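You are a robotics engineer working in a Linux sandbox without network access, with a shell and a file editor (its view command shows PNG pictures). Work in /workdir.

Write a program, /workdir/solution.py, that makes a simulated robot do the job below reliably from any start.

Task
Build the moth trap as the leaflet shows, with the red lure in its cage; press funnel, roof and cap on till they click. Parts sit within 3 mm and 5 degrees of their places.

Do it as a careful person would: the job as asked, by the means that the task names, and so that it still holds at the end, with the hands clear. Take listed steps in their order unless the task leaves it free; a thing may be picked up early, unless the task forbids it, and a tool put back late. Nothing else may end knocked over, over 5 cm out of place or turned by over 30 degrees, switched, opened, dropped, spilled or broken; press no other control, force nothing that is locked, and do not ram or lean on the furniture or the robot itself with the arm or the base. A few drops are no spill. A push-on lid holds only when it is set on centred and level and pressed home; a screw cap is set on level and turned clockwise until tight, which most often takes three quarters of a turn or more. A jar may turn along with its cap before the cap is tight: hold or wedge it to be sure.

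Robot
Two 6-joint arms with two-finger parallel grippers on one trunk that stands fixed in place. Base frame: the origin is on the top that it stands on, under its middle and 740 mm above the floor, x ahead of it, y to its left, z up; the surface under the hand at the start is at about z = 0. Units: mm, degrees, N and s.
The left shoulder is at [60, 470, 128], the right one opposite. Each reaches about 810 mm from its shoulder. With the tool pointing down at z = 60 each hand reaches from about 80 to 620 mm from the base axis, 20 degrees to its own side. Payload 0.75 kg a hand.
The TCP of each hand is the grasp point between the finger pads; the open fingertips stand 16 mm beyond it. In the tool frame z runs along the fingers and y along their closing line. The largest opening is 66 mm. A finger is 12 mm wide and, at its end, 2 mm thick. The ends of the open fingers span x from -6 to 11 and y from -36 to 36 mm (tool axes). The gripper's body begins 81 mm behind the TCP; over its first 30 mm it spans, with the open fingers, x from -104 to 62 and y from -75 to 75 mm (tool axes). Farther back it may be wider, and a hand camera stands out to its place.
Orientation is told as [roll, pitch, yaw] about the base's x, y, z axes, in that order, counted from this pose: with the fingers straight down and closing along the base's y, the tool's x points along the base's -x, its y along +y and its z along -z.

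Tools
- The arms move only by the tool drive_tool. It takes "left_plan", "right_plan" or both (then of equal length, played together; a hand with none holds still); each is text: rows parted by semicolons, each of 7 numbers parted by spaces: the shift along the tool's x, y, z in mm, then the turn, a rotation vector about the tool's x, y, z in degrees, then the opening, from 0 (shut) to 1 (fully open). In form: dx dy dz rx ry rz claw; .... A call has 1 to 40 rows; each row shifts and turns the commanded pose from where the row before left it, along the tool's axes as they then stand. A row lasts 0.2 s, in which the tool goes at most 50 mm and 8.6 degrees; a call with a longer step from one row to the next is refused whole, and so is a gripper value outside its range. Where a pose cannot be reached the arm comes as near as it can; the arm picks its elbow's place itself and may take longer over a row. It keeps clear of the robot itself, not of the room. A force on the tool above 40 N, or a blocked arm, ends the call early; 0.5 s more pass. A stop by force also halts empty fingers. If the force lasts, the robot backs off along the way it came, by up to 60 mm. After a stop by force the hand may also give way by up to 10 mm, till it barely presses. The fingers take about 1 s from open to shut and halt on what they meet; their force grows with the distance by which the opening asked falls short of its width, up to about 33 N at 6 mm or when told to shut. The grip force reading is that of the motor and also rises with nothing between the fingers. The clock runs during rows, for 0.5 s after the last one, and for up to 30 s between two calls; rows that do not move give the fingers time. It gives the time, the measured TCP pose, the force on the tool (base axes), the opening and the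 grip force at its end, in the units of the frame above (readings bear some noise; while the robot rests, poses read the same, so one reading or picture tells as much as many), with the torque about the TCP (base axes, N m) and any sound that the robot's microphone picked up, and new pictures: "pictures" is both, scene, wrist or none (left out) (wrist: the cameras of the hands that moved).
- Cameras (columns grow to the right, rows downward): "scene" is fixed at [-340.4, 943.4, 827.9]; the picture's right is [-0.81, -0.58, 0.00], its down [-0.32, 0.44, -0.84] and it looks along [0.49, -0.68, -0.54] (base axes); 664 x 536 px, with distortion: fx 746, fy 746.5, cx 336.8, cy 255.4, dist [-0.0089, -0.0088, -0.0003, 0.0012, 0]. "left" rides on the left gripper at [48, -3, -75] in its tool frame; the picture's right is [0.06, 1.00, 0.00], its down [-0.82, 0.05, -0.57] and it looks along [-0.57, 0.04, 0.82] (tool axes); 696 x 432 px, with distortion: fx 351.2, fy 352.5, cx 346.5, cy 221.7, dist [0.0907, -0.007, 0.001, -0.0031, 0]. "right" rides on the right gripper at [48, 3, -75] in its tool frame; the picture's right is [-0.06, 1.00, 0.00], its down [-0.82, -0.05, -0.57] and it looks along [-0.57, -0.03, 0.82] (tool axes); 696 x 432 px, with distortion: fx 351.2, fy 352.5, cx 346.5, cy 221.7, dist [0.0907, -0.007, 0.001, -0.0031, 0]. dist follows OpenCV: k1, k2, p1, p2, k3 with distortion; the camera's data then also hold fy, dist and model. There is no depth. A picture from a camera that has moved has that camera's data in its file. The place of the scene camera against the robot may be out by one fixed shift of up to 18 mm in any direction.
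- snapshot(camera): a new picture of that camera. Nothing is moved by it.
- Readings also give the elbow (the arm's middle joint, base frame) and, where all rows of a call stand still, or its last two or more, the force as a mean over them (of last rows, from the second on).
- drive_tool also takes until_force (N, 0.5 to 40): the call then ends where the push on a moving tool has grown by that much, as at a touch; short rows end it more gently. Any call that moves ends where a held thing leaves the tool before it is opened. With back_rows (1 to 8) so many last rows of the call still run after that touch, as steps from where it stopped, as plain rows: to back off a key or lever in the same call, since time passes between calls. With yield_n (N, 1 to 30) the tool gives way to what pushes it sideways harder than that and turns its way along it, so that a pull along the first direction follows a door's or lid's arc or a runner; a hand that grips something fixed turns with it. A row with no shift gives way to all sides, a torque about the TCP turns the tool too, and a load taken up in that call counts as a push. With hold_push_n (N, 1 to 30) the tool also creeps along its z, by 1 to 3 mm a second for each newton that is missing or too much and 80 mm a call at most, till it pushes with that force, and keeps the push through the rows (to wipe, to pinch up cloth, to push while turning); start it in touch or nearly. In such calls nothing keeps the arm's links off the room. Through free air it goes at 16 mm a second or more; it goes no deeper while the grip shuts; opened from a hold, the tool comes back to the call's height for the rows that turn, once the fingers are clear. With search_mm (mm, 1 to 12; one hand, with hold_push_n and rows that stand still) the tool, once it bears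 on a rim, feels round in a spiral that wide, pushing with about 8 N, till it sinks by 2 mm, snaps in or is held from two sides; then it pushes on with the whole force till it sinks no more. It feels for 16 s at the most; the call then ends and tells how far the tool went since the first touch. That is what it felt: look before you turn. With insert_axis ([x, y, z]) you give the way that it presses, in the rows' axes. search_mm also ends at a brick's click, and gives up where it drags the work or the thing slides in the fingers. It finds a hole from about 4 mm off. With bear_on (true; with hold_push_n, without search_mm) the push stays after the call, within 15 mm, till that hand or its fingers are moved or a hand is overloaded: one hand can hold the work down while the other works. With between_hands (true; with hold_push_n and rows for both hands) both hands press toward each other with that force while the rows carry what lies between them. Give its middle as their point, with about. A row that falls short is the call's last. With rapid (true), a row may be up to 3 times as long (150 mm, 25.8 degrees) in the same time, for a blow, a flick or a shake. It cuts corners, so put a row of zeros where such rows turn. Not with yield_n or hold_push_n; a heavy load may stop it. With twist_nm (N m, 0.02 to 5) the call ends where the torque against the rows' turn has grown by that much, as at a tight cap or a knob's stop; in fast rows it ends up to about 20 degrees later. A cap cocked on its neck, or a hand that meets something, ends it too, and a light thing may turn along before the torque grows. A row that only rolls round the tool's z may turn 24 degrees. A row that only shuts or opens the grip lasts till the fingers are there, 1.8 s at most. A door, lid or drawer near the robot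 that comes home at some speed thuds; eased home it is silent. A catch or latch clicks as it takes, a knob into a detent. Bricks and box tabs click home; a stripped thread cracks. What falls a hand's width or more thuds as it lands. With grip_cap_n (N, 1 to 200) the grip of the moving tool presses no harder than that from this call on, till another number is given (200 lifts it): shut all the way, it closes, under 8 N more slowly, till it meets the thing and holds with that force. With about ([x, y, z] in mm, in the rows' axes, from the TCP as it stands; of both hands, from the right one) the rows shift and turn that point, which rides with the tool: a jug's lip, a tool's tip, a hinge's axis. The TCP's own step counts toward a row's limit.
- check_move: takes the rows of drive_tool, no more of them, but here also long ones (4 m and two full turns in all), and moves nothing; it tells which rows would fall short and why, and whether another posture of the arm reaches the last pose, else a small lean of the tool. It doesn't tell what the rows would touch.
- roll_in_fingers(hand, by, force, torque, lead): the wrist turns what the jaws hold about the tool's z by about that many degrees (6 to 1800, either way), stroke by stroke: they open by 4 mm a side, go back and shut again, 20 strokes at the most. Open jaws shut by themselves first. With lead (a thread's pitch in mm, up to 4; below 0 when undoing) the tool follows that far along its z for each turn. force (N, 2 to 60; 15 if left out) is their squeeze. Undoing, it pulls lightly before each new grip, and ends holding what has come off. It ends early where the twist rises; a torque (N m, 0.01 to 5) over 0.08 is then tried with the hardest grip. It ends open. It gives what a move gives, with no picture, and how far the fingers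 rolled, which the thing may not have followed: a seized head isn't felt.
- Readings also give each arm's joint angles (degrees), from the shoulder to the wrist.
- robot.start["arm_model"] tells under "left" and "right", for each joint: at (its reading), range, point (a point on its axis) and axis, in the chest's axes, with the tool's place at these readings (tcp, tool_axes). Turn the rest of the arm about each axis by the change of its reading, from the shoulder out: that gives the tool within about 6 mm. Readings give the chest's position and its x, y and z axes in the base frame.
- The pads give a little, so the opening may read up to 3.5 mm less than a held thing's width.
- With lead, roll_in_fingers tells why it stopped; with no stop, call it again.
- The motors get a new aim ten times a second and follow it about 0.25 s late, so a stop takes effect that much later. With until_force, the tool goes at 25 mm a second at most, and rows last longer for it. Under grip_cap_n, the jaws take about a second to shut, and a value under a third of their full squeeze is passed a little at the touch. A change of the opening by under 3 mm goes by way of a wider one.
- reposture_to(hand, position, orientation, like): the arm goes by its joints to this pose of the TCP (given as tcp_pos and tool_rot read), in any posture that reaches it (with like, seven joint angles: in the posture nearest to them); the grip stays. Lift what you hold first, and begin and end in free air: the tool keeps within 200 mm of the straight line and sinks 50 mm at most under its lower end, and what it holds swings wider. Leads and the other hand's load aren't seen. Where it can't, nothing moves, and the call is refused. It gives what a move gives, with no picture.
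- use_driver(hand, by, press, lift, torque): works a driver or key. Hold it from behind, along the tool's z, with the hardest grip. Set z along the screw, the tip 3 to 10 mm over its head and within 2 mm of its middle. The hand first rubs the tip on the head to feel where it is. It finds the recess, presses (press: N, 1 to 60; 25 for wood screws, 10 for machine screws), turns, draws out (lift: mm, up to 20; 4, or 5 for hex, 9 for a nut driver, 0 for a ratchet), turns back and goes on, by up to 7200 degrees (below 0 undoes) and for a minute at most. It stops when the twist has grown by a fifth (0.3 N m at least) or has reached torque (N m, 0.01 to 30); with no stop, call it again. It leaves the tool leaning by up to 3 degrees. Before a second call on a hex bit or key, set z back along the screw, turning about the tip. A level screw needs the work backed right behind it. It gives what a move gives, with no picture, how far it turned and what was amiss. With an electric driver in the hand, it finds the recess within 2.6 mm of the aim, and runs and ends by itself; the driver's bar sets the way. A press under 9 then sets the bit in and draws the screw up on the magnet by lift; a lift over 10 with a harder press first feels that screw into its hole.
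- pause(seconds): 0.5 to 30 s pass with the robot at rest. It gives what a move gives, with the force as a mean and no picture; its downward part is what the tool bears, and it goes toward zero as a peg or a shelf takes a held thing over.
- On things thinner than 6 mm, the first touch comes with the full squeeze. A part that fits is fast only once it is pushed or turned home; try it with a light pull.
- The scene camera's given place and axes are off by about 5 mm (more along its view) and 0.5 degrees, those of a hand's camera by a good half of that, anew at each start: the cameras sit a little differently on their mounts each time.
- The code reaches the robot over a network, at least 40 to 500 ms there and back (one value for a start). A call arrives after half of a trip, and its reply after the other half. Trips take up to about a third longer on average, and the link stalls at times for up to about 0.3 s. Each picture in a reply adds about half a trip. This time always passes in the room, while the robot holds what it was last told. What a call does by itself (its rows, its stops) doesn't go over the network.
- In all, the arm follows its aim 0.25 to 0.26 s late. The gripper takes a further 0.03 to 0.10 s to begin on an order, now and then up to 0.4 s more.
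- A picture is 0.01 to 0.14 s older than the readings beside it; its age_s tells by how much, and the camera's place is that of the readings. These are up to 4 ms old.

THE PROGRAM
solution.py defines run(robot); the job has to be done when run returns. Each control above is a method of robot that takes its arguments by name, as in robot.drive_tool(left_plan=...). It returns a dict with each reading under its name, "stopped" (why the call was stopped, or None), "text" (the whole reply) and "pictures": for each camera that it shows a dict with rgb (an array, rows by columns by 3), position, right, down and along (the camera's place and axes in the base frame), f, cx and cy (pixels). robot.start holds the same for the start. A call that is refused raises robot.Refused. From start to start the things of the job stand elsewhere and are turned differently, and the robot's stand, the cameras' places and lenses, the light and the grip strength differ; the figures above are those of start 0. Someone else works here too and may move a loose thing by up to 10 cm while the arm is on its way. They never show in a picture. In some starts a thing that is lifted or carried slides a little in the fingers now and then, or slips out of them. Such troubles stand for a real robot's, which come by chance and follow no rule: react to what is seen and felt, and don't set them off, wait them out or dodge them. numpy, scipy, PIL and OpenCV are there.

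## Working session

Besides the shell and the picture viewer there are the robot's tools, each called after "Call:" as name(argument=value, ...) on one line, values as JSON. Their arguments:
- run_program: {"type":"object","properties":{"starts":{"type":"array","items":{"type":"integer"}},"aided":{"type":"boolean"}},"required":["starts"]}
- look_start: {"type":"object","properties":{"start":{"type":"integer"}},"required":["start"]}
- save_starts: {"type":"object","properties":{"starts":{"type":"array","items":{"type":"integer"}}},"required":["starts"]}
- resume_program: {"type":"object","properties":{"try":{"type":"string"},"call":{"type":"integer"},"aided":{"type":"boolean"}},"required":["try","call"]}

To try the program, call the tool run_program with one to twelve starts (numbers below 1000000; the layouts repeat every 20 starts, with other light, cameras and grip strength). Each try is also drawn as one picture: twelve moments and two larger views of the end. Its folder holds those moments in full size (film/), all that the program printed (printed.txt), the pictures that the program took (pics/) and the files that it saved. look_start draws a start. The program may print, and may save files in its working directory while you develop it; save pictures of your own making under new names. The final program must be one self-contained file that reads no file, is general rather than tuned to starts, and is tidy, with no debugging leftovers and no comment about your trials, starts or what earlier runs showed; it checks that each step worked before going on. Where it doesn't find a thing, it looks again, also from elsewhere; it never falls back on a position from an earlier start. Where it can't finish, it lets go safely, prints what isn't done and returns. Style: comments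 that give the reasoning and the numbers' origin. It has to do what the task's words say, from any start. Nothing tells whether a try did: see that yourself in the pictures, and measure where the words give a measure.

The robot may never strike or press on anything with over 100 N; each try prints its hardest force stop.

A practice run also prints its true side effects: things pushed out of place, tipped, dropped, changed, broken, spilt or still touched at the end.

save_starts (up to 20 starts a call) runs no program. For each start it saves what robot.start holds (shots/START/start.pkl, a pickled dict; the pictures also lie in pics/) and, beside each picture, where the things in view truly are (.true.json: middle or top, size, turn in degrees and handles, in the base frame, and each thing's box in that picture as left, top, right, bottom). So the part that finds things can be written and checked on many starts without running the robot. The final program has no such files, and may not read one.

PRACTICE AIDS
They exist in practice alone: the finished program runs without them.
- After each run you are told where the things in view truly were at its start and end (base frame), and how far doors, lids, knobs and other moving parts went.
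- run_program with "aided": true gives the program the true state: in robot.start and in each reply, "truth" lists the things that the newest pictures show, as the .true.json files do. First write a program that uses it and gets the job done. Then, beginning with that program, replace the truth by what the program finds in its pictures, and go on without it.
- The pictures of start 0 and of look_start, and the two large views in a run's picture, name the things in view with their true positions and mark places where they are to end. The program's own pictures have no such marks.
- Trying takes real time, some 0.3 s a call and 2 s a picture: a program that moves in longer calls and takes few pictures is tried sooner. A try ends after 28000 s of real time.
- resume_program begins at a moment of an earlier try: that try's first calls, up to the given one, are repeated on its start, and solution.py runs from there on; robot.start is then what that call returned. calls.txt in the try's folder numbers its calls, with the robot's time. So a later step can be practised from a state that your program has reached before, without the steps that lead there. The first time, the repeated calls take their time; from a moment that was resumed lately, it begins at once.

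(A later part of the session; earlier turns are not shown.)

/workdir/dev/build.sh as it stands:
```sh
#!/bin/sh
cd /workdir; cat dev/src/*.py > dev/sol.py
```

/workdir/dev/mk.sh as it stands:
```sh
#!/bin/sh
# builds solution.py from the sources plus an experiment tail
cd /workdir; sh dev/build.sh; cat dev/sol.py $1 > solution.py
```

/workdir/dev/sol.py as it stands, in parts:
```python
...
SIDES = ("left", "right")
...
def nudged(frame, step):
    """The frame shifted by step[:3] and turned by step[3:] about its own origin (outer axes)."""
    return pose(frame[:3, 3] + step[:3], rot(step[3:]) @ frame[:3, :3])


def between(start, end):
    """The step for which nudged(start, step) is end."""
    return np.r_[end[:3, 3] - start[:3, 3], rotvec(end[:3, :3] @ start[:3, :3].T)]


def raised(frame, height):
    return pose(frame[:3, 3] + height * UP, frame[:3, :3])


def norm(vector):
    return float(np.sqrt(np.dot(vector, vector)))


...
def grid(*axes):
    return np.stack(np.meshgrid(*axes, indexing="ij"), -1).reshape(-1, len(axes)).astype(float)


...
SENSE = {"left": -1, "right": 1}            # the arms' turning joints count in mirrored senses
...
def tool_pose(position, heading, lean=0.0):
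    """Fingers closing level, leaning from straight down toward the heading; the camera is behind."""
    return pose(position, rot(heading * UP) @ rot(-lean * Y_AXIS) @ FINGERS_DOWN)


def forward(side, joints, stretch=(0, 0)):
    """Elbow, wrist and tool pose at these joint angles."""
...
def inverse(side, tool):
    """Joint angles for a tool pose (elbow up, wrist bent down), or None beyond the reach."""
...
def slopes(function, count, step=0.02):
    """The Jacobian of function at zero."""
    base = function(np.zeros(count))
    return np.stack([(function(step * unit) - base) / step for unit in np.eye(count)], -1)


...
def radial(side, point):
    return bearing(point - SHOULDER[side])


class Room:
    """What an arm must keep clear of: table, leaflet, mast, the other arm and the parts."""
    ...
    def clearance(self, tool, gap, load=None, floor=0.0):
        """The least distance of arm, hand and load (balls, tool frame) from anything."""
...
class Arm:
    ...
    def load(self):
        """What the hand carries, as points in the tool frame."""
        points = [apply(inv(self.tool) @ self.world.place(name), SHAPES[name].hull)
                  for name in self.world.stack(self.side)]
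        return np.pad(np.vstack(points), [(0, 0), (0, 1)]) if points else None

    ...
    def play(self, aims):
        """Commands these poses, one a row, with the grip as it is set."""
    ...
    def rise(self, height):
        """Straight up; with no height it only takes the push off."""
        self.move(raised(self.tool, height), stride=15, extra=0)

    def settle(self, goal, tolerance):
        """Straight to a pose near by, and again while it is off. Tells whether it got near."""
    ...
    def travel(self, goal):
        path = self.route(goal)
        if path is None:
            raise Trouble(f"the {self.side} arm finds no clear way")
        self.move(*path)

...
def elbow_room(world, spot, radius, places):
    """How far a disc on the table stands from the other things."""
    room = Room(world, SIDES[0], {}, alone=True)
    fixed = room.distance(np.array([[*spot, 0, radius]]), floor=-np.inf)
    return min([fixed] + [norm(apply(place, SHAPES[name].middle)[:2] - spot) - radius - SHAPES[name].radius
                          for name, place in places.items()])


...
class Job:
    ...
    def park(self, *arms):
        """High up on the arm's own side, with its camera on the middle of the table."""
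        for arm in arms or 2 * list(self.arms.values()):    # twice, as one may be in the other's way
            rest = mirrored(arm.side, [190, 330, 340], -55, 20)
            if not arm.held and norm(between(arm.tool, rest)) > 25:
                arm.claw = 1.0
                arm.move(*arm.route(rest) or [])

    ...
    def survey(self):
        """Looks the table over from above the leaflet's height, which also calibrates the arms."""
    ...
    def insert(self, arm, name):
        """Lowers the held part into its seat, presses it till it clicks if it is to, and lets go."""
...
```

```bash
cd /workdir; cat dev/src/b_view.py
```

```text
# ----------------------------------------------------------------------------
# One picture
# ----------------------------------------------------------------------------

# Corners of one finger (tool frame; y counts outward from the half gap), for masking it.
FINGER_HULL = np.array([(-1.7, -0.2, 16), (6, -0.2, 16), (7.9, 2.6, 16), (13.8, 13.7, -12),
                        (20, 25, -42), (31, 28, -58), (31, 3, -58), (-11.9, 2.6, -12),
                        (-29, 6, -60), (-29, 28, -60), (20, 28, -68), (20, 3, -68)])
# The three straight edges that outline a fingertip, each running with the finger on one side.
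FINGER_LINES = np.array([[(-2.5, 0, 13.8), (-11.86, 2.61, -12)],
                         [(13.78, 13.71, -12), (8.35, 3.5, 13.8)],
                         [(4.5, -0.18, 16), (-0.2, -0.19, 16)]])


class View:
    """A picture with its lens, its pixels sorted by colour and what hides the parts in it."""

    def __init__(self, camera, picture):
        self.camera = camera
        self.given = pose(picture["position"], rot(rotvec(
            np.c_[picture["right"], picture["down"], picture["along"]])))
        self.focal = np.array([picture["f"], picture.get("fy", picture["f"])])
        self.centre = np.array([picture["cx"], picture["cy"]])
        self.dist = np.array(picture.get("dist", np.zeros(5)), float)
        self.image = cv2.GaussianBlur(picture["rgb"].astype(np.float32), (0, 0), 0.7)
        self.size = np.array(self.image.shape[1::-1])
        self.pose = self.given
        self.colours = None
        self.clutter = np.full(self.image.shape[:2], np.inf, np.float32)    # depth of robot and leaflet

    def lens(self, points):
        """Pixels of points in the camera's frame; those beside or behind it land far outside."""
        ahead = points[..., 2] > 0.6 * np.hypot(points[..., 0], points[..., 1])
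        x, y = np.moveaxis(points[..., :2] / np.where(ahead, points[..., 2], 1e9)[..., None], -1, 0)
        k1, k2, p1, p2, k3 = self.dist
        r2 = x * x + y * y
        gain = 1 + r2 * (k1 + r2 * (k2 + r2 * k3))
        bent = np.stack([x * gain + 2 * p1 * x * y + p2 * (r2 + 2 * x * x),
                         y * gain + 2 * p2 * x * y + p1 * (r2 + 2 * y * y)], -1)
        return np.where(ahead[..., None], bent * self.focal + self.centre, -9999.0)

    def project(self, points):
        return self.lens(apply(inv(self.pose), points))

    def depth(self, points):
        return (points - self.pose[:3, 3]) @ self.pose[:3, 2]

    def rays(self, pixels):
        """Directions in the base frame, scaled to a depth of one."""
        flat = (np.reshape(pixels, (-1, 1, 2)) - self.centre) / self.focal
        flat = cv2.undistortPoints(flat, np.eye(3), self.dist)[:, 0]
        return np.c_[flat, np.ones(len(flat))] @ self.pose[:3, :3].T

    def on_level(self, pixels, height):
        rays = self.rays(pixels)
        return self.pose[:3, 3] + rays * (height - self.pose[2, 3]) / np.minimum(rays[:, 2:], -1e-3)

    def lookup(self, image, pixels, outside):
        index = np.rint(pixels).astype(int)
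        inside = ((index >= 1) & (index < self.size - 1)).all(-1)
        index = np.clip(index, 0, self.size - 1)
        return np.where(inside, image[index[..., 1], index[..., 0]], outside)

    def evidence(self, pixels, colour, depth):
        """The pixels' colours; -1 where robot or leaflet may hide or mimic a part of this colour."""
        hidden = self.lookup(self.clutter, pixels, 0) < (np.inf if colour in (BLACK, WHITE) else depth + 30)
        return np.where(hidden, -1, self.lookup(self.colours, pixels, 0).astype(int))

    def sort_colours(self, tone):
        """Sorts the pixels by colour and returns the table's tone, which serves as a grey card.

        The scales are logarithms of colour ratios, which shadows leave alone. On the first the
        table scatters by 0.1 and white lies 0.35 below it, but only 0.15 where the table's blue
        shines on it. Where little of the table shows, the camera's last tone stands in.
        """
        red, green, blue = np.moveaxis(np.log(self.image + 4), -1, 0)
        scales = np.stack([blue - red, green - (red + blue) / 2, np.log(self.image.mean(2) + 4)], -1)
        spots = self.project(grid(np.arange(-40, 640, 8), np.arange(-560, 560, 8), [0]))
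        spots = spots[self.lookup(self.clutter, spots, 0) == np.inf].astype(int)
        spots = scales[spots[:, 1], spots[:, 0]]
        spots = spots[(spots[:, 0] > 0.2) & (abs(spots[:, 1]) < 0.15) & (spots[:, 2] > 4.1)]
        if len(spots) > 150:
            tone = np.median(spots, 0)
        bluish, greenish, light = np.moveaxis(scales - tone, -1, 0)
        reddish = red - green + tone[0] / 2 + tone[1] - 0.2
        colours = np.full(bluish.shape, OTHER, np.uint8)
        colours[(bluish > -0.12) & (abs(greenish) < 0.12)] = TABLE
        colours[(bluish < -0.15) & (bluish > -0.7) & (abs(greenish) < 0.1) & (light > -0.5)] = WHITE
        colours[(bluish > -0.75) & (abs(greenish) < 0.2)
                & ((light < -1.05) | (light < -0.5) & (bluish < -0.1))] = BLACK
        colours[(greenish > np.where(light > -0.8, 0.13, 0.2)) & (bluish > -0.6)] = GREEN
        colours[(bluish < -0.9) & (reddish > -0.05)] = YELLOW
        colours[(bluish < -0.75) & (reddish > 0.5)] = RED
        self.colours = colours
        return tone

    def hide_balls(self, balls):
        depth, pixels = self.depth(balls[:, :3]), self.project(balls[:, :3])
        for i in np.argsort(-depth):
            if pixels[i, 0] > -9000 and depth[i] > balls[i, 3] + 10:
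                # Toward the picture's edge a ball is drawn out; the margin covers that.
                size = balls[i, 3] * norm(balls[i, :3] - self.pose[:3, 3]) / depth[i] ** 2
                cv2.circle(self.clutter, tuple(int(v) for v in pixels[i]),
                           int(self.focal[0] * size) + 3, float(depth[i]), -1)

    def hide_fingers(self, mount, gap):
        for sign in (-1, 1):
            corners = apply(inv(mount), (FINGER_HULL + gap / 2 * Y_AXIS) * [1, sign, 1])
            flat = corners[:, :2] / np.maximum(corners[:, 2:], 1)
            outline = cv2.convexHull((flat * self.focal + self.centre).astype(np.int32))
            cv2.fillConvexPoly(self.clutter, outline, 1.0)
            cv2.polylines(self.clutter, [outline], True, 1.0, 11)

    def across(self, pixels, normals, reach):
        """Offsets, in half pixels, along the normals; the pixels there; the colour's slope there."""
        offsets = np.arange(-reach - 1, reach + 1.01, 0.5)
        spots = (pixels[:, None] + offsets[:, None] * normals[:, None]).astype(np.float32)
        values = cv2.remap(self.image, spots[..., 0], spots[..., 1], cv2.INTER_CUBIC)
        return offsets[1:-1], spots[:, 1:-1], values[:, 2:] - values[:, :-2]


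def peaks(strength, offsets, allowed=True):
    """For each row the offset of its best peak, between the samples, and whether it has one."""
    left, mid, right = strength[:, :-2], strength[:, 1:-1], strength[:, 2:]
    fine = offsets[1:-1] + 0.25 * (left - right) / np.minimum(left - 2 * mid + right, -1e-6)
    # Grain makes slopes of 1 to 2 grey levels a pixel. Of two edges the nearer is preferred.
    score = (mid * ((mid >= left) & (mid >= right) & (mid > 3)
                    & np.broadcast_to(allowed, strength.shape)[:, 1:-1])
             * np.exp(-(offsets[1:-1] / offsets[-1]) ** 2))
    best = np.arange(len(score)), score.argmax(1)
    return fine[best], score[best] > 0


def normals_at(to_pixels, points, tangents):
    pixels = to_pixels(points)
    along = to_pixels(points + 0.05 * tangents) - pixels
    along /= np.linalg.norm(along, axis=1)[:, None] + 1e-12
    return pixels, along[:, ::-1] * [1, -1]


def slopes(function, count, step=0.02):
    """The Jacobian of function at zero."""
    base = function(np.zeros(count))
    return np.stack([(function(step * unit) - base) / step for unit in np.eye(count)], -1)


def fit_mount(view, mount, gap):
    """The camera's place on its hand, from the outline of the open fingers; None if unclear."""
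    points = np.vstack([np.linspace(*line, count) for line, count in zip(FINGER_LINES, (14, 14, 5))])
    tangents = np.repeat(FINGER_LINES[:, 1] - FINGER_LINES[:, 0], (14, 14, 5), 0) / 20
    points = np.vstack([(points + gap / 2 * Y_AXIS) * [1, sign, 1] for sign in (1, -1)])
    tangents = np.vstack([tangents * [sign, 1, sign] for sign in (1, -1)])
    step, stiffness = np.zeros(6), np.diag(1 / MOUNT_SPREAD ** 2)
    for reach in (26, 20, 14, 9, 5, 3, 2):
        def to_pixels(points, extra=np.zeros(6)):
            return view.lens(apply(inv(nudged(mount, step + extra)), points))
        pixels, normals = normals_at(to_pixels, points, tangents)
        offsets, _, slope = view.across(pixels, normals, reach)
        miss, found = peaks(-slope.mean(2), offsets)
        jacobian = slopes(lambda extra: (to_pixels(points, extra) * normals).sum(1), 6)
        weighted = jacobian.T * found / (1 + (4 * miss / reach) ** 2) / 0.5 ** 2
        step += np.linalg.solve(weighted @ jacobian + stiffness, weighted @ miss - stiffness @ step)
    return step if (found & (abs(miss) < 0.5)).mean() > 0.8 else None


def trace(view, pixels, places):
    """What the parts, standing at these places, show at the pixels: depth, name, colour, shade."""
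    rays = view.rays(pixels)
    depth, shade = np.full(len(rays), np.inf), np.zeros(len(rays))
    names, colours = np.full(len(rays), "", "U8"), np.full(len(rays), TABLE)
    for name, place in places.items():
        shape, eye = SHAPES[name], apply(inv(place), view.pose[:3, 3])
        local = rays @ place[:3, :3]
        miss = np.linalg.norm(np.cross(shape.middle - eye, local), axis=1) / np.linalg.norm(local, axis=1)
        near = np.flatnonzero(miss < np.hypot(shape.radius, shape.height / 2))
        for solid in shape.solids if len(near) else ():
            t, face = solid.hit(eye, local[near])
            first = t < depth[near]
            index = near[first]
            depth[index], shade[index] = t[first], face[first]
            names[index], colours[index] = name, solid.colour
    return depth, names, colours, shade


def votes(seen, colour):
    """For pixels: 1 with the colour, -1 with another, 0 where it is hidden or unclear."""
    return (seen == colour) - 1.0 * ((seen != colour) & (seen >= 0) & (seen != OTHER))


def likely_places(view, name, rests, count):
    """Of these poses, shifted over the table, the few that best cover the part's colour and no more."""
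    shape, found = SHAPES[name], []
    spacing, around = max(shape.radius / 4, 2.5), ring(1, 0, 12)[:, :2]
    seeds = 2.0 * np.argwhere(view.colours[::2, ::2] == shape.colour)[:, ::-1]
    if not len(seeds):
        return []
    centre = apply(rests[0], shape.core).mean(0)
    spots = view.on_level(seeds, centre[2])
    shows = view.evidence(seeds, shape.colour, view.depth(spots)) >= 0
    spots = spots[shows & (spots[:, 0] > -200) & (spots[:, 0] < 750) & (abs(spots[:, 1]) < 620)]
    spots = spacing * np.unique(np.rint(spots * [1, 1, 0] / spacing), axis=0)
    depth = view.depth(spots + centre[2] * UP)[:, None]
    for rest in rests:
        core = apply(rest, shape.core)
        shifts = spots - core.mean(0) * [1, 1, 0]
        pixels = view.project(core + shifts[:, None])
        middle = pixels.mean(1, keepdims=True)
        band = np.take_along_axis(pixels, (pixels @ around.T).argmax(1)[..., None], 1)
        band = middle + 1.55 * (band - middle) + around
        inner, outer = (votes(view.evidence(at, shape.colour, depth), shape.colour).mean(1)
                        for at in (pixels, band))
        found += [(inner[i] - outer[i], pose(shifts[i]) @ rest)
                  for i in np.flatnonzero((inner > 0.3) & (outer < -0.2))]
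    best = []
    for _, place in sorted(found, key=lambda item: -item[0]):
        if all(norm(place[:3, 3] - other[:3, 3]) > shape.radius or place[:3, 2] @ other[:3, 2] < 0
               for other in best):
            best.append(place)
            if len(best) == count:
                break
    return best


class Match:
    """How well a part at a place agrees with the colours in a picture.

    Inside its outline the pixels should have its colour, and in a band around it they should not.
    """

    def __init__(self, view, name, place, others):
        self.view, self.colour = view, SHAPES[name].colour
        self.depth = view.depth(apply(place, SHAPES[name].middle))
        hull = view.project(apply(place, SHAPES[name].hull))
        hull = hull[hull[:, 0] > -9000]
        self.pixels, self.inside, self.area = np.zeros((0, 2)), np.zeros(0, bool), 1
        if len(hull) < 6:
            return
        band = 0.08 * np.ptp(hull, axis=0).min() + 3
        low = np.maximum(hull.min(0) - band, -0.1 * view.size)
        high = np.minimum(hull.max(0) + band, 1.1 * view.size)
        if (high - low).min() < 6:
            return
        pixels = grid(*np.linspace(low, high, 30).T)
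        own = trace(view, pixels, {name: place})[0]
        depth, _, colours, _ = trace(view, pixels, others)
        self.area = max(np.isfinite(own).sum(), 1)
        useful = np.where(np.isfinite(own), own < depth, colours != self.colour)
        self.pixels, self.inside = pixels[useful], np.isfinite(own)[useful]

    def best_shift(self, reach):
        shift = np.zeros(2)
        while True:
            shifts = shift + reach * grid(*[np.linspace(-1, 1, 9)] * 2)
            own = votes(self.view.evidence(self.pixels + shifts[:, None], self.colour, self.depth), self.colour)
            # Hidden pixels add nothing either way, so a shift is scored by the part's colour that
            # it covers less the other colours that it covers.
            score = own[:, self.inside].sum(1) - 1e-3 * np.linalg.norm(shifts, axis=1)
            shift, reach = shifts[score.argmax()], reach / 3
            if reach < 1.5:
                return shift

    def judge(self):
        """Shares: of the part that shows; of that in its colour; of the band in it; of the band on the table."""
        seen = self.view.evidence(self.pixels, self.colour, self.depth)
        inner, band = seen[self.inside & (seen >= 0)], seen[~self.inside & (seen >= 0)]
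        if len(inner) < 12 or len(band) < 8:
            return 0.0, 0.0, 1.0, 0.0
        return (len(inner) / self.area, (inner == self.colour).sum() / max((inner != OTHER).sum(), 12),
                (band == self.colour).mean(), (band == TABLE).mean())


def slide_to_match(view, name, place, others, spread, reach):
    """Moves the part, in the ways its covariance allows, till it covers its colour best."""
    for _ in range(4):
        match = Match(view, name, place, others)
        if not match.inside.any():
            break
        shift = match.best_shift(reach)
        if norm(shift) < 1.5:
            break
        focus = apply(inv(place), view.pose[:3, 3] + match.depth * view.rays(
            match.pixels[match.inside].mean(0))[0])
        jacobian = slopes(lambda step: view.project(apply(nudged(place, step), focus)), 6)
        gain = spread @ jacobian.T @ np.linalg.inv(jacobian @ spread @ jacobian.T + np.eye(2))
        place, reach = nudged(place, gain @ shift), max(reach / 2, 4)
    return place


def grain_of(view, name, place):
    """The unit for measuring edges, in pixels: one, or 0.6 mm where the part is so near that the
    pixels are finer than its model."""
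    return float(np.clip(0.6 * view.focal[0] / norm(apply(place, SHAPES[name].middle) - view.pose[:3, 3]), 1, 2.5))


def visible_edges(view, name, place, others):
    """The part's edges that should show: points, tangents, colours on either side, change of shade."""
    eye, grain = apply(inv(place), view.pose[:3, 3]), grain_of(view, name, place)
    spacing = 3.5 * grain * norm(eye - SHAPES[name].middle) / view.focal[0]
    sets = [solid.edges(eye, spacing) for solid in SHAPES[name].solids]
    points, tangents = (np.vstack(part) for part in zip(*sets))
    pixels, normals = normals_at(lambda p: view.project(apply(place, p)), points, tangents)
    depth = view.depth(apply(place, points))
    limit = np.inf if SHAPES[name].colour == BLACK else depth + 20
    keep = np.all([view.lookup(view.clutter, pixels + side * normals, 0) >= limit for side in (-3, 3)], 0)
    if keep.sum() < 10:
        return None
    points, tangents, pixels, normals, depth = (a[keep] for a in (points, tangents, pixels, normals, depth))
    offsets = grain * np.array([-2, -0.3, 0.3, 2])[:, None, None]
    met, names, colours, shade = (a.reshape(4, -1) for a in trace(
        view, pixels + offsets * normals, {**others, name: place}))
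    outline = colours[1] != colours[2]
    if SHAPES[name].colour == WHITE:    # it doesn't stand out from the leaflet
        outline &= (view.lookup(view.clutter, pixels, 0) == np.inf) | (colours[1:3] != TABLE).all(0)
    contrast = np.where(colours[1] != colours[2], 0, shade[2] - shade[1])
    keep = ((met[1:3].max(0) > depth - 1.5) & (met[1:3].min(0) > depth - 12) & (names[1:3] == name).any(0)
            & (colours[0] == colours[1]) & (colours[2] == colours[3])
            & (outline | (abs(contrast) > 0.25) & (shade[0] == shade[1]) & (shade[2] == shade[3])))
    return points[keep], tangents[keep], colours[1:3, keep], contrast[keep]


# For a further step from the fitted pose, rows @ step = values + unit noise. Of the model's edge
# points a share was met; support is the number of those met less the number of those missed.
Fit = namedtuple("Fit", "pose rows values share support")


def fit_edges(view, name, place, others, spread):
    """Fits the part to the edges in the picture, held only loosely by the covariance spread.

    Returns a Fit, or None.
    """
    step = np.zeros(7)      # the pose, and how many pixels too fat the outline shows
    stiffness = np.zeros((7, 7))
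    stiffness[:6, :6], stiffness[6, 6] = np.linalg.inv(spread), 1 / 0.15 ** 2
    own, grain = SHAPES[name].colour, grain_of(view, name, place)
    for turn, reach in enumerate((9, 7, 5, 4, 3, 2.5, 2, 2)):
        fitted = nudged(place, step[:6])
        if turn in (0, 4):
            edges = visible_edges(view, name, fitted, others)
            if edges is None or len(edges[0]) < 10:
                return None
            points, tangents, sides, contrast = edges
        pixels, normals = normals_at(lambda p: view.project(apply(fitted, p)), points, tangents)
        offsets, spots, slope = view.across(pixels, grain * normals, reach)
        before, after = (view.lookup(view.colours, spots + side * grain * normals[:, None], OTHER)
                         for side in (-2, 2))
        # An outline must have the part's colour on its own side only; an edge within the part
        # must, while that is upright, grow lighter toward the face that looks up more.
        inward = (sides[1] == own) * 1.0 - (sides[0] == own)
        inner, outer = np.where(inward[:, None] > 0, (after, before), (before, after))
        allowed = np.where(inward[:, None] != 0, ((inner == own) | (inner == OTHER)) & (outer != own),
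                           (inner != TABLE) & (outer != TABLE))
        strength = np.where(inward[:, None] != 0, np.linalg.norm(slope, axis=2) / np.sqrt(3),
                            slope.mean(2) * np.sign(contrast)[:, None] if tilt(place) < 45
                            else abs(slope.mean(2)))
        miss, found = peaks(strength, offsets, allowed)
        miss = miss + inward * step[6]
        jacobian = np.c_[slopes(lambda extra: (view.project(apply(nudged(fitted, extra), points))
                                               * normals).sum(1) / grain, 6), -inward]
        noise = np.where(inward != 0, 0.45, 0.8)
        weighted = jacobian.T * found / (1 + (4 * miss / reach) ** 2) / noise ** 2
        information, pull = weighted @ jacobian, weighted @ miss
        step += np.linalg.solve(information + stiffness, pull - stiffness @ step)
    fat = information[:6, 6] / (information[6, 6] + stiffness[6, 6])
    pull = pull[:6] - fat * (pull[6] - stiffness[6, 6] * step[6])
    weights, axes = np.linalg.eigh(information[:6, :6] - np.outer(fat, information[6, :6]))
    root, axes = np.sqrt(weights[weights > 1e-3]), axes.T[weights > 1e-3]
    met = found & (abs(miss) < 1)
    if met.sum() < 10:
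        return None
    return Fit(fitted, root[:, None] * axes, axes @ pull / root, np.average(met, weights=noise ** -2),
               met.sum() - (~met).sum())


def best_turn(view, name, place):
    """The place with the turn at which the funnel's posts or the roof's dots lie on yellow."""
    if name not in ("funnel", "roof"):
        return place, np.inf
    marks = np.vstack([POSTS + z * UP for z in (range(45, 86, 4) if name == "funnel" else [15])])
    body, scores = SHAPES[name].solids[0], []
    eye = apply(inv(place), view.pose[:3, 3])
    for turn in range(90):
        points = marks @ rot(turn * UP).T
        pixels = view.project(apply(place, points))
        telling = view.lookup(view.clutter, pixels, 0) > view.depth(apply(place, points))
        if name == "funnel":    # posts tell only where they stand out from the body
            telling &= np.isinf(body.hit(eye, points - eye)[0])
        yellow = view.lookup(view.colours, pixels[telling], OTHER) == YELLOW
        scores.append(yellow.sum() - 0.5 * (~yellow).sum() * (name == "funnel"))
    smooth = sum(np.roll(scores, shift) * (4 - abs(shift)) for shift in range(-3, 4)) / 16
    return place @ pose(turn=rot(float(smooth.argmax()) * UP)), smooth.max() / (4 if name == "funnel" else 1)


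def find_leaflet(views, places):
    """The leaflet's frame: where its face covers the most paper and the least else."""
    worths = []
    for view in views:
        worth = np.where(view.colours == TABLE, -1.0, np.where(view.colours == OTHER, -0.7, 1))
        explained = np.isfinite(view.clutter).astype(np.uint8)
        for name, place in places.items():
            outline = view.project(apply(place, SHAPES[name].hull))
            if (outline > -9000).all():
                cv2.fillConvexPoly(explained, cv2.convexHull(outline.astype(np.int32)), 1)
        worths.append(cv2.GaussianBlur(worth * (1 - explained), (0, 0), 4))
    best, score = np.array([425.0, 0, 0]), None     # it stands ahead and faces the robot
    for reach, counts, cells in (([275, 600, 24], (19, 31, 7), 6), ([40, 50, 8], (7, 7, 7), 16),
                                 ([10, 12, 2], (5, 5, 5), 20)):
        across, rise = (grid(range(cells), range(cells)).T + 0.5) / cells
        face = np.outer(2 * across - 1, Y_AXIS) * LEAFLET_HALF_WIDTH + np.outer(rise, LEAFLET_TOP)
        frames = [pose([x, y, 0], rot(turn * UP)) for x, y, turn in
                  best + grid(*[np.linspace(-r, r, count) for r, count in zip(reach, counts)])]
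        spots = np.array([apply(frame, face) for frame in frames])
        normals = np.array(frames)[:, :3, :3] @ np.cross(LEAFLET_TOP, Y_AXIS) * 2 * LEAFLET_HALF_WIDTH
        score = np.zeros(len(frames))
        for view, worth in zip(views, worths):
            facing = np.maximum(((view.pose[:3, 3] - spots) * normals[:, None]).sum(2), 0)
            area = facing / np.maximum(view.depth(spots), 250) ** 3     # of the face, as an angle
            score += (view.lookup(worth, view.project(spots), 0) * area).mean(1)
        frame = frames[score.argmax()]
        best = np.r_[frame[:2, 3], bearing(frame[:3, 0])]
    return frame
```

```bash
cd /workdir; cat dev/x5.py; cat dev/rec.py; ls dev runs
```

```text
def run(robot):
    import pickle
    np.set_printoptions(precision=2,suppress=True,linewidth=200)
    job=Job(robot);job.survey();w=job.world;log=[];rng=np.random.default_rng(0)
    for s in SIDES:
        arm=job.arms[s]
        for p,h,l in (([300,60,260],-60,25),([200,40,230],-70,35)):
            for k in range(2):
                g=mirrored(s,np.array(p)+rng.normal(size=3)*3,h,l)
                arm.travel(raised(g,28));a=between(arm.tool,raised(g,28))[:3]
                arm.settle(raised(g,3),1.5);b=between(arm.tool,raised(g,3))[:3]
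                arm.take_aim(g,np.array([[10,0,40.]]),.35)
                arm.dip(g[2,3]-4);c=apply(g,[10,0,40])-apply(arm.tool,[10,0,40])
                arm.move(raised(g,-24),stride=6);d=between(arm.tool,raised(g,-24))[:3]
                print(s[0],a.round(1),b.round(1),c.round(1),d.round(1))
        print('sag',arm.sag)
        places=w.places()
        spots=[x for x in grid(np.arange(150,450,20),np.arange(-300,301,20)) if x[1]*SENSE[s]<0]
        spot=max(spots,key=lambda x:elbow_room(w,x,20,places))
        for h,l in ((0,15),(50,40)):
            g=tool_pose([*spot,18],radial(s,np.r_[spot,0])+h*SENSE[s],l)
            if Room(w,s).clearance(raised(g,10),10,floor=-50)<8: continue
            arm.claw=0;arm.travel(raised(g,30));arm.settle(raised(g,3),2)
            for i in range(12):
                aim=nudged(arm.aim,np.array([0,0,-4,0,0,0.]));arm.play([aim,aim])
                log.append(dict(s=s,aim=arm.aim,read=w.read[s],F=arm.reply[s+'_ft_force'],M=arm.reply[s+'_moment'],sag=arm.sag.copy(),k=(s,h)))
                if arm.push>24: break
            arm.rise(40)
        job.park(arm)
    pickle.dump(log,open('log.pkl','wb'))
# dev-only recorder: dumps the world before every picture; the log goes to log.txt
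import pickle,cv2,numpy as np,os,time,builtins
np.set_printoptions(precision=1,suppress=True,linewidth=200)
class Rec:
    def __init__(s,robot,mod):
        s._r=robot;s.start=robot.start;s.Refused=robot.Refused;s.truth={};s.n=0;s.k=0;s.t=0;s.t0=time.time();s.mod=mod
        s._t(robot.start);os.makedirs('w',exist_ok=True);s.f=open('log.txt','w');s.g=open('moves.txt','w');s.short=[];s.w=None
        def pr(*a,**k):
            builtins.print(*a,**k,file=s.f,flush=True);t=' '.join(map(str,a))
            if not t.startswith((' ','STEP')): s.short.append(f'[c{s.n}] {t}')
        mod['print']=s.pr=pr
        W=mod['World'];W._see=W.see
        def see(w,camera,pic,*a,**k):
            s.w=w;p=dict(pic);p['rgb']=cv2.imencode('.png',pic['rgb'])[1]
            before=pickle.dumps(w.__dict__)
            v=W._see(w,camera,pic,*a,**k)
            pickle.dump(dict(before=before,camera=camera,pic=p,truth=s.truth,args=(a,k),call=s.n),open(f'w/{s.k:03d}.pkl','wb'))
            out=[]
            for n,vd in v.verdicts.items():
                if vd is None: continue
                e=''
                if n in s.truth and n in w.parent and s.fresh:
                    e='(%.0f,%.0f,%.0f)'%tuple(mod['apply'](w.place(n),mod['SHAPES'][n].middle)-s.truth[n]['centre'])
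                out.append(f'{n}:{vd[0]}{e}')
            pr(f'  #{s.k} c{s.n} t{s.t:.0f} {camera}',*out);s.k+=1
            return v
        W.see=see
    def _t(s,r):
        s.fresh=bool(r.get('truth'));s.t=r.get('time_s',s.t)
        if s.fresh: s.truth={t['name'].split()[-1]:t for t in r['truth']}
    def __getattr__(s,name):
        f=getattr(s._r,name)
        def call(*a,**k):
            r=f(*a,**k);s.n+=1;s._t(r)
            for sd in('left','right'):
                if sd+'_plan' in k:
                    rows=np.array([[float(x) for x in row.split()] for row in k[sd+'_plan'].split(';')])
                    ro,pi,ya=r[sd+'_tool_rot'];R=s.mod['rot'];M=R([0,0,ya])@R([0,pi,0])@R([ro,0,0])@np.diag([-1,1,-1.])
                    builtins.print(f'c{s.n} t{s.t:.0f}',sd[0],len(rows),M@rows[:,:3].sum(0),'at',np.array(r[sd+'_tcp_pos']),np.array(r[sd+'_tool_rot']),'F',np.array(r[sd+'_ft_force']),'g',r[sd+'_finger_gap'],r[sd+'_finger_force'],r.get('heard') or '',{x:v for x,v in k.items() if 'plan' not in x} or '',file=s.g,flush=True)
            if r.get('stopped') or r.get('heard'):
                sd=[x for x in('left','right') if x+'_plan' in k][:1] or ['left']
                s.pr(f"{'  ' if r.get('heard')=='snap' and not r.get('stopped') else ''}! c{s.n} t{s.t:.0f}",(r.get('stopped') or '').split(';')[0] or None,r.get('heard'),sd[0],r.get(sd[0]+'_tcp_pos'),r.get(sd[0]+'_finger_gap'))
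            return r
        return call
    def finish(s):
        if s.w is not None and s.w.leaflet is not None: s.pr('  leaflet',s.mod['apply'](s.w.leaflet,[96.5,0,0]),s.mod['bearing'](s.w.leaflet[:3,0])-90)
        s.pr(f'  end: {s.k} pictures, {time.time()-s.t0:.0f} s real, {time.process_time():.0f} s cpu')
        for t in s.short[:10]: builtins.print(t[:130].replace('; the commanded pose is now the measured one',''))
dev:
__pycache__
ba.py
ba4.pkl
build.sh
crop.py
dims.py
fing.py
geo.py
lib0.py
mk.sh
mont.py
mv.py
rec.py
sheet.py
show.py
sol.py
src
src_v1
t1.py
t10.py
t11.py
t12.py
t13.py
t14.py
t15.py
t16.py
t17.py
t2.py
t3.py
t4.py
t5.py
t6.py
t7.py
t8.py
t9.py
v
viz.py
x1.py
x2.py
x3.py
x3t.py
x4.py
x5.py
xdev.py
xlib.py
zoom.py

runs:
002_start1
003_start0
004_start4
005_start24
005_start4
006_start24
007_start0
008_start0
009_start0
010_start0
011_start1
011_start2
012_start1
013_start1
013_start10
013_start3
013_start5
013_start6
013_start7
013_start8
013_start9
014_start8
014_start9
015_start8
```

View /workdir/start0/pics/000_scene.png

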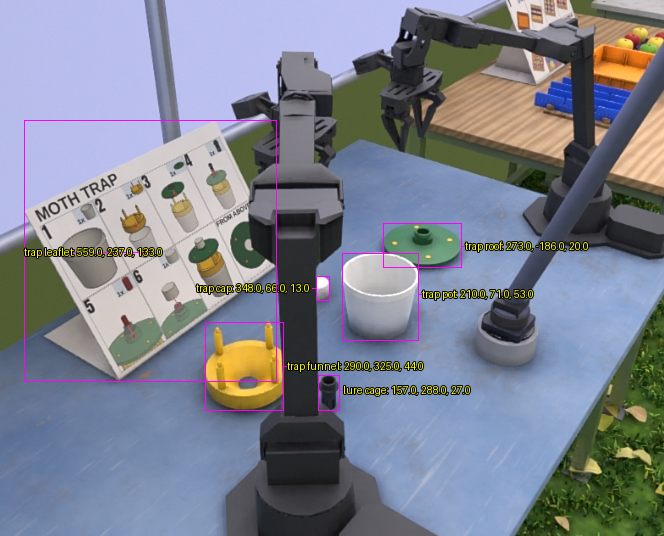

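```bash
cd /workdir; cat > dev/x5.py <<'EOF'


def run(robot):
    import pickle
    np.set_printoptions(precision=2,suppress=True,linewidth=200)
    job=Job(robot);w=job.world;log=[];rng=np.random.default_rng(0)
    job.survey()
    try:
      for s in SIDES:
        arm=job.arms[s]
        places=w.places()
        spots=[x for x in grid(np.arange(150,450,20),np.arange(-300,301,20)) if x[1]*SENSE[s]<0]
        spots=sorted(spots,key=lambda x:-elbow_room(w,x,20,places))
        a=spots[0];b=next(x for x in spots if norm(x-a)>120)
        for spot,h,l in ((a,0,15),(a,50,40),(b,-40,25),(b,0,0)):
            g=tool_pose([*spot,17],radial(s,np.r_[spot,0])+h*SENSE[s],l)
            if Room(w,s).clearance(raised(g,10),10,floor=-50)<8: continue
            arm.claw=0.1;arm.travel(raised(g,30));arm.settle(raised(g,6),2)
            try:
              for i in range(14):
                aim=nudged(arm.aim,np.array([0,0,-3,0,0,0.]));arm.play([aim,aim])
                log.append(dict(s=s,aim=arm.aim,read=w.read[s],F=arm.reply[s+'_ft_force'],M=arm.reply[s+'_moment'],sag=arm.sag.copy(),k=(s,h,l)))
                if norm(np.array(arm.reply[s+'_ft_force']))>22: break
            except Trouble as t: print(t)
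            print(s,spot,h,l,i,arm.reply[s+'_ft_force'],arm.sag)
            arm.rise(40)
        job.park(arm)
    finally:
      pickle.dump(log,open('log.pkl','wb'))
EOF
sh dev/mk.sh dev/x5.py
```

```text
(no output)
```

Call:
run_program(starts=[8,3], aided=true)

```text
start 8: the program ran to its end; ended at 149 s after 64 calls; force stops 0; side effects: none; picture: runs/016_start8/film.png
truly, at the start (base frame, mm): trap pot middle [157.0, 47.0, 53.0], turned 106.0 degrees; lure cage middle [111.0, -193.0, 27.0], turned 136.0 degrees; moth lure middle [386.0, 93.0, 11.0], turned -18.0 degrees; trap funnel middle [219.0, 245.0, 44.0], turned -69.0 degrees; trap roof middle [303.0, -225.0, 20.0], turned -103.0 degrees; trap cap middle [286.0, 22.0, 13.0], turned 99.0 degrees; trap leaflet middle [546.0, 188.0, 133.0], turned -86.0 degrees
truly, at the end (base frame, mm): trap pot middle [157.0, 47.0, 53.0], turned 106.0 degrees; lure cage middle [111.0, -193.0, 27.0], turned 136.0 degrees; moth lure middle [386.0, 93.0, 11.0], turned -18.0 degrees; trap funnel middle [219.0, 245.0, 44.0], turned -69.0 degrees; trap roof middle [303.0, -225.0, 20.0], turned -103.0 degrees; trap cap middle [286.0, 22.0, 13.0], turned 99.0 degrees
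left [330. 160.] 0 15 3 [-7.5, 9.7, 21.6] [-0.31 -0.01  0.18  0.49  0.12 -0.72]
left [350. 280.] 0 0 3 [-7.3, 4.2, 24.1] [-0.14  0.12  0.19  0.53  0.01 -0.8 ]
right [ 150. -120.] 0 15 1 [-2.9, -12.7, 25.3] [ 0.11 -0.18  0.47 -0.5  -0.07  0.63]
right [ 150. -120.] 50 40 4 [-1.1, -13.6, 21.2] [ 0.    0.03  0.03 -0.28 -0.14  0.25]
right [ 430. -120.] -40 25 3 [-10.3, -8.0, 20.5] [-0.03  0.19  0.19 -0.16 -0.2   0.34]
right [ 430. -120.] 0 0 4 [-5.5, -7.5, 20.6] [-0.11  0.26  0.03  0.03 -0.1   0.08]

start 3: the program ran to its end; ended at 167 s after 88 calls; force stops 0; side effects: none; picture: runs/016_start3/film.png
truly, at the start (base frame, mm): trap pot middle [103.0, 143.0, 53.0], turned -11.0 degrees; lure cage middle [377.0, 104.0, 27.0], turned 26.0 degrees; moth lure middle [351.0, -56.0, 11.0], turned -100.0 degrees; trap funnel middle [323.0, 359.0, 44.0], turned -77.0 degrees; trap roof middle [393.0, -280.0, 20.0], turned 132.0 degrees; trap cap middle [278.0, 2.0, 13.0], turned -3.0 degrees; trap leaflet middle [598.0, 362.0, 133.0], turned -92.0 degrees
truly, at the end (base frame, mm): trap pot middle [103.0, 143.0, 53.0], turned -11.0 degrees; lure cage middle [377.0, 104.0, 27.0], turned 26.0 degrees; moth lure middle [351.0, -56.0, 11.0], turned -100.0 degrees; trap funnel middle [323.0, 359.0, 44.0], turned -77.0 degrees; trap roof middle [393.0, -280.0, 20.0], turned 132.0 degrees; trap cap middle [278.0, 2.0, 13.0], turned -3.0 degrees
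left [270. 180.] 0 15 1 [-6.3, 8.5, 21.1] [ 0.05 -0.13  0.07  0.24  0.15  0.06]
left [170. 300.] -40 25 13 [0.1, 1.1, 2.0] [ 0.03 -0.09  0.05 -0.16  0.01  0.26]
left [170. 300.] 0 0 13 [0.5, 1.7, 10.4] [ 0.1  -1.09 -0.95 -0.23  1.01  0.18]
right [ 150. -180.] 0 15 1 [-2.6, -12.2, 26.2] [-0.09 -0.32  0.29 -0.36  0.13  0.13]
right [ 150. -180.] 50 40 4 [-1.6, -9.8, 22.1] [-0.06 -0.22  0.01 -0.29 -0.06  0.07]
right [ 190. -300.] -40 25 1 [-13.9, -13.7, 32.8] [-0.12 -0.16  0.38 -0.42 -0.16  0.07]
right [ 190. -300.] 0 0 2 [-5.0, -6.0, 25.9] [-0.08 -0.2   0.25 -0.36 -0.02  0.19]
```

```bash
cd /workdir; export OMP_NUM_THREADS=1; sed -n '8,60p' runs/016_start3/moves.txt | cut -c1-150; cat > dev/t18.py <<'EOF'
import pickle,sys,numpy as np
sys.path.insert(0,'dev');from sol import *
np.set_printoptions(precision=2,suppress=True,linewidth=200)
rows=[]
for r in ('016_start8','016_start3'):
    L=pickle.load(open(f'runs/{r}/log.pkl','rb'))
    for e in L:
        s=e['s'];qa=inverse(s,e['aim']);q=inverse(s,e['read'])
        J=slopes(lambda st:between(forward(s,q)[2],forward(s,q+st)[2]),6)
        tau=(J[:3].T@np.array(e['F'])*1e-3*57.3+J[3:].T@np.array(e['M']))
        print(r[-1],e['k'],'d',q-qa,'tau',tau,'F',e['F'])
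EOF
python dev/t18.py | cut -c1-190
```

```text
8 ('left', 0, 15) d [-0.5  -0.51 -0.45  1.04  0.45 -1.09] tau [ 0.2  -0.85 -0.67  0.13 -0.09  0.06] F [-0.2, -0.7, 2.2]
8 ('left', 0, 15) d [-0.4  -0.65 -0.66  0.8   0.9  -0.7 ] tau [-0.43 -2.25 -0.56 -0.09  0.43  0.04] F [-1.2, 2.8, 6.7]
8 ('left', 0, 15) d [-0.4  -1.06 -0.72  0.82  1.27 -0.73] tau [-0.3  -6.13 -1.28 -0.12  1.19  0.  ] F [-5.3, 7.1, 18.1]
8 ('left', 0, 15) d [-0.4  -1.48 -0.77  0.84  1.65 -0.75] tau [-0.39 -7.14 -0.89 -0.08  1.72  0.07] F [-7.5, 9.7, 21.6]
8 ('left', 0, 0) d [ 0.03 -0.36 -0.37  0.51  0.24 -0.71] tau [-0.17 -0.52 -0.07 -0.13  0.25 -0.03] F [-0.3, 0.9, 2.0]
8 ('left', 0, 0) d [ 0.06 -0.44 -0.38  0.52  0.33 -0.7 ] tau [ 0.05 -2.05 -1.05 -0.04  0.26 -0.03] F [-0.7, 0.4, 6.4]
8 ('left', 0, 0) d [ 0.06 -0.81 -0.54  0.53  0.86 -0.72] tau [-0.1  -4.77 -1.51 -0.12  1.16 -0.  ] F [-3.9, 2.9, 15.7]
8 ('left', 0, 0) d [ 0.06 -1.19 -0.69  0.54  1.39 -0.73] tau [ 0.16 -7.15 -1.88 -0.02  2.03  0.02] F [-7.3, 4.2, 24.1]
8 ('right', 0, 15) d [-0.04 -0.88 -0.28 -1.48  0.59  1.09] tau [-0.39 -4.47 -1.41 -0.11  0.53 -0.01] F [-0.3, -5.8, 14.5]
8 ('right', 0, 15) d [-0.05 -1.36 -0.33 -1.43  1.02  1.03] tau [-0.06 -7.47 -1.25  0.01  1.47  0.01] F [-2.9, -12.7, 25.3]
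8 ('right', 50, 40) d [ 0.05  0.04 -0.55 -0.25  0.02  0.22] tau [ 0.54  0.27 -0.01  0.02  0.18 -0.06] F [-0.9, 1.3, -0.9]
8 ('right', 50, 40) d [-0.03 -0.47 -0.44 -0.43  0.18  0.22] tau [ 0.24 -0.56 -0.38  0.1   0.23 -0.03] F [-0.4, 0.3, 1.7]
8 ('right', 50, 40) d [ 0.02 -0.63 -0.44 -0.51  0.13  0.4 ] tau [-0.18 -0.61 -0.39  0.04  0.07 -0.04] F [0.6, -0.4, 1.8]
8 ('right', 50, 40) d [-0.15 -1.02 -0.39 -0.51  0.41  0.79] tau [-0.07 -3.36 -0.12  0.    1.21  0.01] F [-1.3, -6.7, 12.4]
8 ('right', 50, 40) d [-0.33 -1.46 -0.35 -0.6   0.77  0.98] tau [-0.77 -5.56  0.33 -0.13  1.96  0.1 ] F [-1.1, -13.6, 21.2]
8 ('right', -40, 25) d [ 0.04 -0.67 -0.34  0.53  0.27 -0.34] tau [ 0.79 -3.86 -1.7  -0.09  0.08  0.  ] F [-2.9, -0.6, 8.3]
8 ('right', -40, 25) d [ 0.07 -0.99 -0.43  0.66  0.54 -0.63] tau [ 0.92 -5.08 -1.49 -0.01  0.6   0.04] F [-5.6, -2.8, 11.6]
8 ('right', -40, 25) d [ 0.16 -1.27 -0.44  0.39  0.72 -0.62] tau [ 0.91 -7.77 -2.2  -0.21  1.   -0.02] F [-7.9, -5.2, 17.7]
8 ('right', -40, 25) d [ 0.22 -1.64 -0.38  0.32  0.87 -0.7 ] tau [ 0.81 -8.79 -1.81 -0.18  1.52 -0.04] F [-10.3, -8.0, 20.5]
8 ('right', 0, 0) d [-0.2  -0.19 -0.62  0.18  0.15 -0.11] tau [ 0.33 -1.1  -0.66  0.16 -0.01 -0.  ] F [-0.2, 0.7, 2.2]
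8 ('right', 0, 0) d [-0.2  -0.39 -0.76  0.19  0.49 -0.13] tau [ 0.26 -4.02 -1.95  0.11  0.23  0.03] F [-1.0, -0.2, 8.2]
8 ('right', 0, 0) d [-0.21 -0.71 -0.76  0.2   0.71 -0.16] tau [-0.57 -6.8  -3.34 -0.23  0.39  0.  ] F [-0.1, -1.6, 13.9]
8 ('right', 0, 0) d [-0.21 -1.03 -0.79  0.21  0.96 -0.18] tau [ 0.36 -7.59 -3.04  0.11  0.99  0.01] F [-3.4, -2.3, 16.2]
8 ('right', 0, 0) d [-0.22 -1.37 -0.79  0.23  1.19 -0.2 ] tau [-0.86 -9.23 -2.62 -0.24  2.05  0.06] F [-5.5, -7.5, 20.6]
3 ('left', 0, 15) d [-0.1  -0.6  -0.71  0.59  0.55 -0.47] tau [ 0.41 -3.96 -1.77  0.13  0.35 -0.01] F [-2.9, 2.0, 13.0]
3 ('left', 0, 15) d [-0.01 -1.15 -0.68  0.29  0.87 -0.03] tau [-0.06 -5.88 -0.85  0.01  1.49  0.05] F [-6.3, 8.5, 21.1]
3 ('left', -40, 25) d [-0.01 -1.59 -0.72  0.78  1.07 -1.07] tau [-0.11 -0.14 -0.27 -0.07  0.08  0.04] F [0.4, -0.2, 0.9]
3 ('left', -40, 25) d [-0.02 -2.41 -0.91  1.7   1.83 -2.21] tau [ 0.01 -0.15 -0.3  -0.09  0.03 -0.02] F [0.1, -0.3, 1.0]
3 ('left', -40, 25) d [-0.15 -3.28 -1.13  2.73  2.6  -3.57] tau [ 0.15 -0.24 -0.51  0.05 -0.12  0.05] F [-0.8, -0.9, 1.3]
3 ('left', -40, 25) d [-0.12 -4.18 -1.32  3.84  3.43 -4.88] tau [-0.06 -0.22 -0.51 -0.09 -0.01  0.03] F [0.5, -0.7, 1.1]
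3 ('left', -40, 25) d [-0.22 -5.03 -1.58  5.17  4.18 -6.5 ] tau [-0.13 -0.18  0.1  -0.01  0.33  0.02] F [-0.4, 1.2, 2.2]
3 ('left', -40, 25) d [-0.23 -5.96 -1.76  6.43  4.97 -7.99] tau [-0.07 -0.24 -0.41 -0.04  0.06  0.05] F [0.1, -0.3, 1.5]
3 ('left', -40, 25) d [-0.2  -6.92 -1.92  7.77  5.77 -9.52] tau [-0.09 -0.22 -0.37 -0.08  0.08  0.03] F [0.3, -0.2, 1.4]
3 ('left', -40, 25) d [ -0.3   -7.92  -2.06   9.19   6.5  -11.27] tau [-0.15 -0.22 -0.14 -0.02  0.19  0.05] F [0.1, 0.6, 1.8]
3 ('left', -40, 25) d [ -0.25  -8.84  -2.26  10.71   7.35 -12.96] tau [ 0.05 -0.35 -0.43  0.01  0.02  0.05] F [-0.7, -0.1, 2.1]
3 ('left', -40, 25) d [ -0.26  -9.84  -2.4   12.32   8.08 -14.8 ] tau [ 0.11 -0.3  -0.63  0.02 -0.15  0.06] F [-0.5, -1.0, 1.4]
3 ('left', -40, 25) d [ -0.23 -10.89  -2.54  14.07   8.82 -16.76] tau [ 0.1  -0.09 -0.18  0.09 -0.06  0.05] F [-0.8, -0.4, 0.6]
3 ('left', -40, 25) d [ -0.23 -11.91  -2.67  15.88   9.5  -18.79] tau [ 0.07 -0.33 -0.69 -0.08 -0.14  0.02] F [0.0, -1.0, 1.4]
3 ('left', -40, 25) d [ -0.26 -12.99  -2.76  17.8   10.1  -21.06] tau [ 0.   -0.15 -0.13  0.01  0.08  0.02] F [-0.4, 0.2, 1.3]
3 ('left', -40, 25) d [ -0.27 -14.08  -2.86  19.86  10.74 -23.36] tau [-0.21 -0.2   0.02 -0.04  0.31  0.04] F [0.1, 1.1, 2.0]
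3 ('left', 0, 0) d [-0.19 -8.71 -4.07 -0.35 11.88  0.14] tau [-0.06 -0.21 -0.31  0.01  0.08  0.03] F [0.2, 0.0, 1.5]
3 ('left', 0, 0) d [-0.15 -8.64 -4.12 -0.37 11.86  0.09] tau [-0.03 -0.32 -0.48 -0.    0.09 -0.01] F [0.3, -0.1, 2.2]
3 ('left', 0, 0) d [-0.13 -8.76 -4.08 -0.38 11.94  0.13] tau [ 0.08 -0.18 -0.51  0.12 -0.1   0.02] F [0.1, -1.1, 1.0]
3 ('left', 0, 0) d [-0.13 -8.88 -4.04 -0.4  12.12  0.15] tau [ 0.03 -0.38 -0.48 -0.    0.08 -0.02] F [0.0, -0.1, 2.3]
3 ('left', 0, 0) d [ 0.02 -8.99 -3.82 -0.53 12.    0.47] tau [-0.01 -0.24 -0.44  0.01  0.    0.  ] F [0.3, -0.4, 1.5]
3 ('left', 0, 0) d [-0.1  -9.29 -3.7  -0.57 12.19  0.29] tau [-0.03 -0.36 -0.67 -0.02 -0.03  0.  ] F [0.6, -0.6, 2.1]
3 ('left', 0, 0) d [-0.11 -9.35 -3.72 -0.59 12.16  0.39] tau [-0.04 -0.36 -0.61 -0.07 -0.05 -0.01] F [0.6, -0.4, 1.9]
3 ('left', 0, 0) d [-0.09 -9.37 -3.61 -0.6  12.17  0.43] tau [-0.01 -0.23 -0.49 -0.01 -0.07 -0.01] F [0.5, -0.6, 1.2]
3 ('left', 0, 0) d [-0.13 -9.62 -3.48 -0.64 12.1   0.43] tau [-0.07 -0.23 -0.75 -0.1  -0.24 -0.02] F [1.3, -1.1, 0.8]
3 ('left', 0, 0) d [-0.05 -9.76 -3.42 -0.66 12.27  0.54] tau [-0.11 -0.17 -0.28 -0.15 -0.02 -0.04] F [0.8, 0.2, 0.9]
3 ('left', 0, 0) d [-0.07 -9.85 -3.34 -0.68 12.29  0.64] tau [ 0.03 -0.31 -0.6  -0.02 -0.05 -0.  ] F [0.4, -0.8, 1.7]
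3 ('left', 0, 0) d [ -0.09 -10.1   -3.18  -0.72  12.37   0.65] tau [-0.01 -0.38 -0.67  0.04 -0.08  0.03] F [0.4, -0.8, 1.9]
3 ('left', 0, 0) d [ -0.04 -10.29  -3.06  -0.74  12.44   0.84] tau [-0.12 -0.38 -0.7  -0.04 -0.11  0.01] F [1.0, -0.5, 1.8]
3 ('left', 0, 0) d [ -0.05 -10.64  -3.    -0.79  12.73   0.87] tau [-0.27 -1.8  -1.52 -0.21  0.38  0.02] F [0.5, 1.7, 10.4]
3 ('right', 0, 15) d [-0.16 -0.7  -0.34 -1.14  0.33  0.81] tau [ 0.11 -2.74 -1.48  0.07  0.11  0.01] F [-1.1, -2.4, 10.4]
3 ('right', 0, 15) d [-0.16 -1.22 -0.52 -1.26  1.03  0.94] tau [-0.28 -6.29 -1.33 -0.06  1.38 -0.01] F [-2.6, -12.2, 26.2]
3 ('right', 50, 40) d [ 0.03 -0.41 -0.56 -0.94  0.16  1.05] tau [-0.24  0.   -0.37  0.05 -0.2  -0.  ] F [1.1, 0.6, -0.3]
3 ('right', 50, 40) d [ 0.03 -0.62 -0.59 -0.66  0.08  0.47] tau [-0.07 -0.41 -0.36  0.1   0.15  0.  ] F [0.4, -0.1, 1.5]
3 ('right', 50, 40) d [ 0.05 -0.56 -0.59 -0.65  0.1   0.36] tau [-0.12 -0.58 -0.47  0.13  0.16  0.  ] F [0.5, -0.2, 2.1]
3 ('right', 50, 40) d [-0.05 -1.15 -0.51 -0.82  0.25  0.89] tau [-0.18 -2.58 -0.4   0.05  1.03 -0.02] F [-0.9, -5.3, 10.9]
3 ('right', 50, 40) d [-0.35 -1.68 -0.38 -0.74  0.71  0.93] tau [-0.44 -5.29 -1.12  0.27  2.04  0.04] F [-1.6, -9.8, 22.1]
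3 ('right', -40, 25) d [-0.27 -1.01 -0.07 -0.45  0.23 -0.02] tau [ 0.41 -1.28 -0.6   0.13  0.25 -0.  ] F [-4.0, -2.1, 8.7]
3 ('right', -40, 25) d [ 0.07 -1.74 -0.16 -0.19  1.01 -0.3 ] tau [ 0.67 -4.29 -0.18  0.45  2.04 -0.03] F [-13.9, -13.7, 32.8]
3 ('right', 0, 0) d [ 0.08 -0.88 -0.21 -0.39  0.29  0.59] tau [ 0.06 -0.49 -0.62  0.04 -0.02 -0.01] F [0.1, 0.5, 2.4]
3 ('right', 0, 0) d [ 0.11 -0.95 -0.17 -0.4   0.32  0.63] tau [-0.06 -0.99 -1.11  0.03 -0.01  0.01] F [0.5, 0.2, 4.8]
3 ('right', 0, 0) d [ 0.08 -1.5  -0.39 -0.47  1.08  0.71] tau [ 0.13 -4.58 -2.07  0.23  1.64  0.02] F [-5.0, -6.0, 25.9]sed: can't read runs/016_start3/moves.txt: No such file or directory
```

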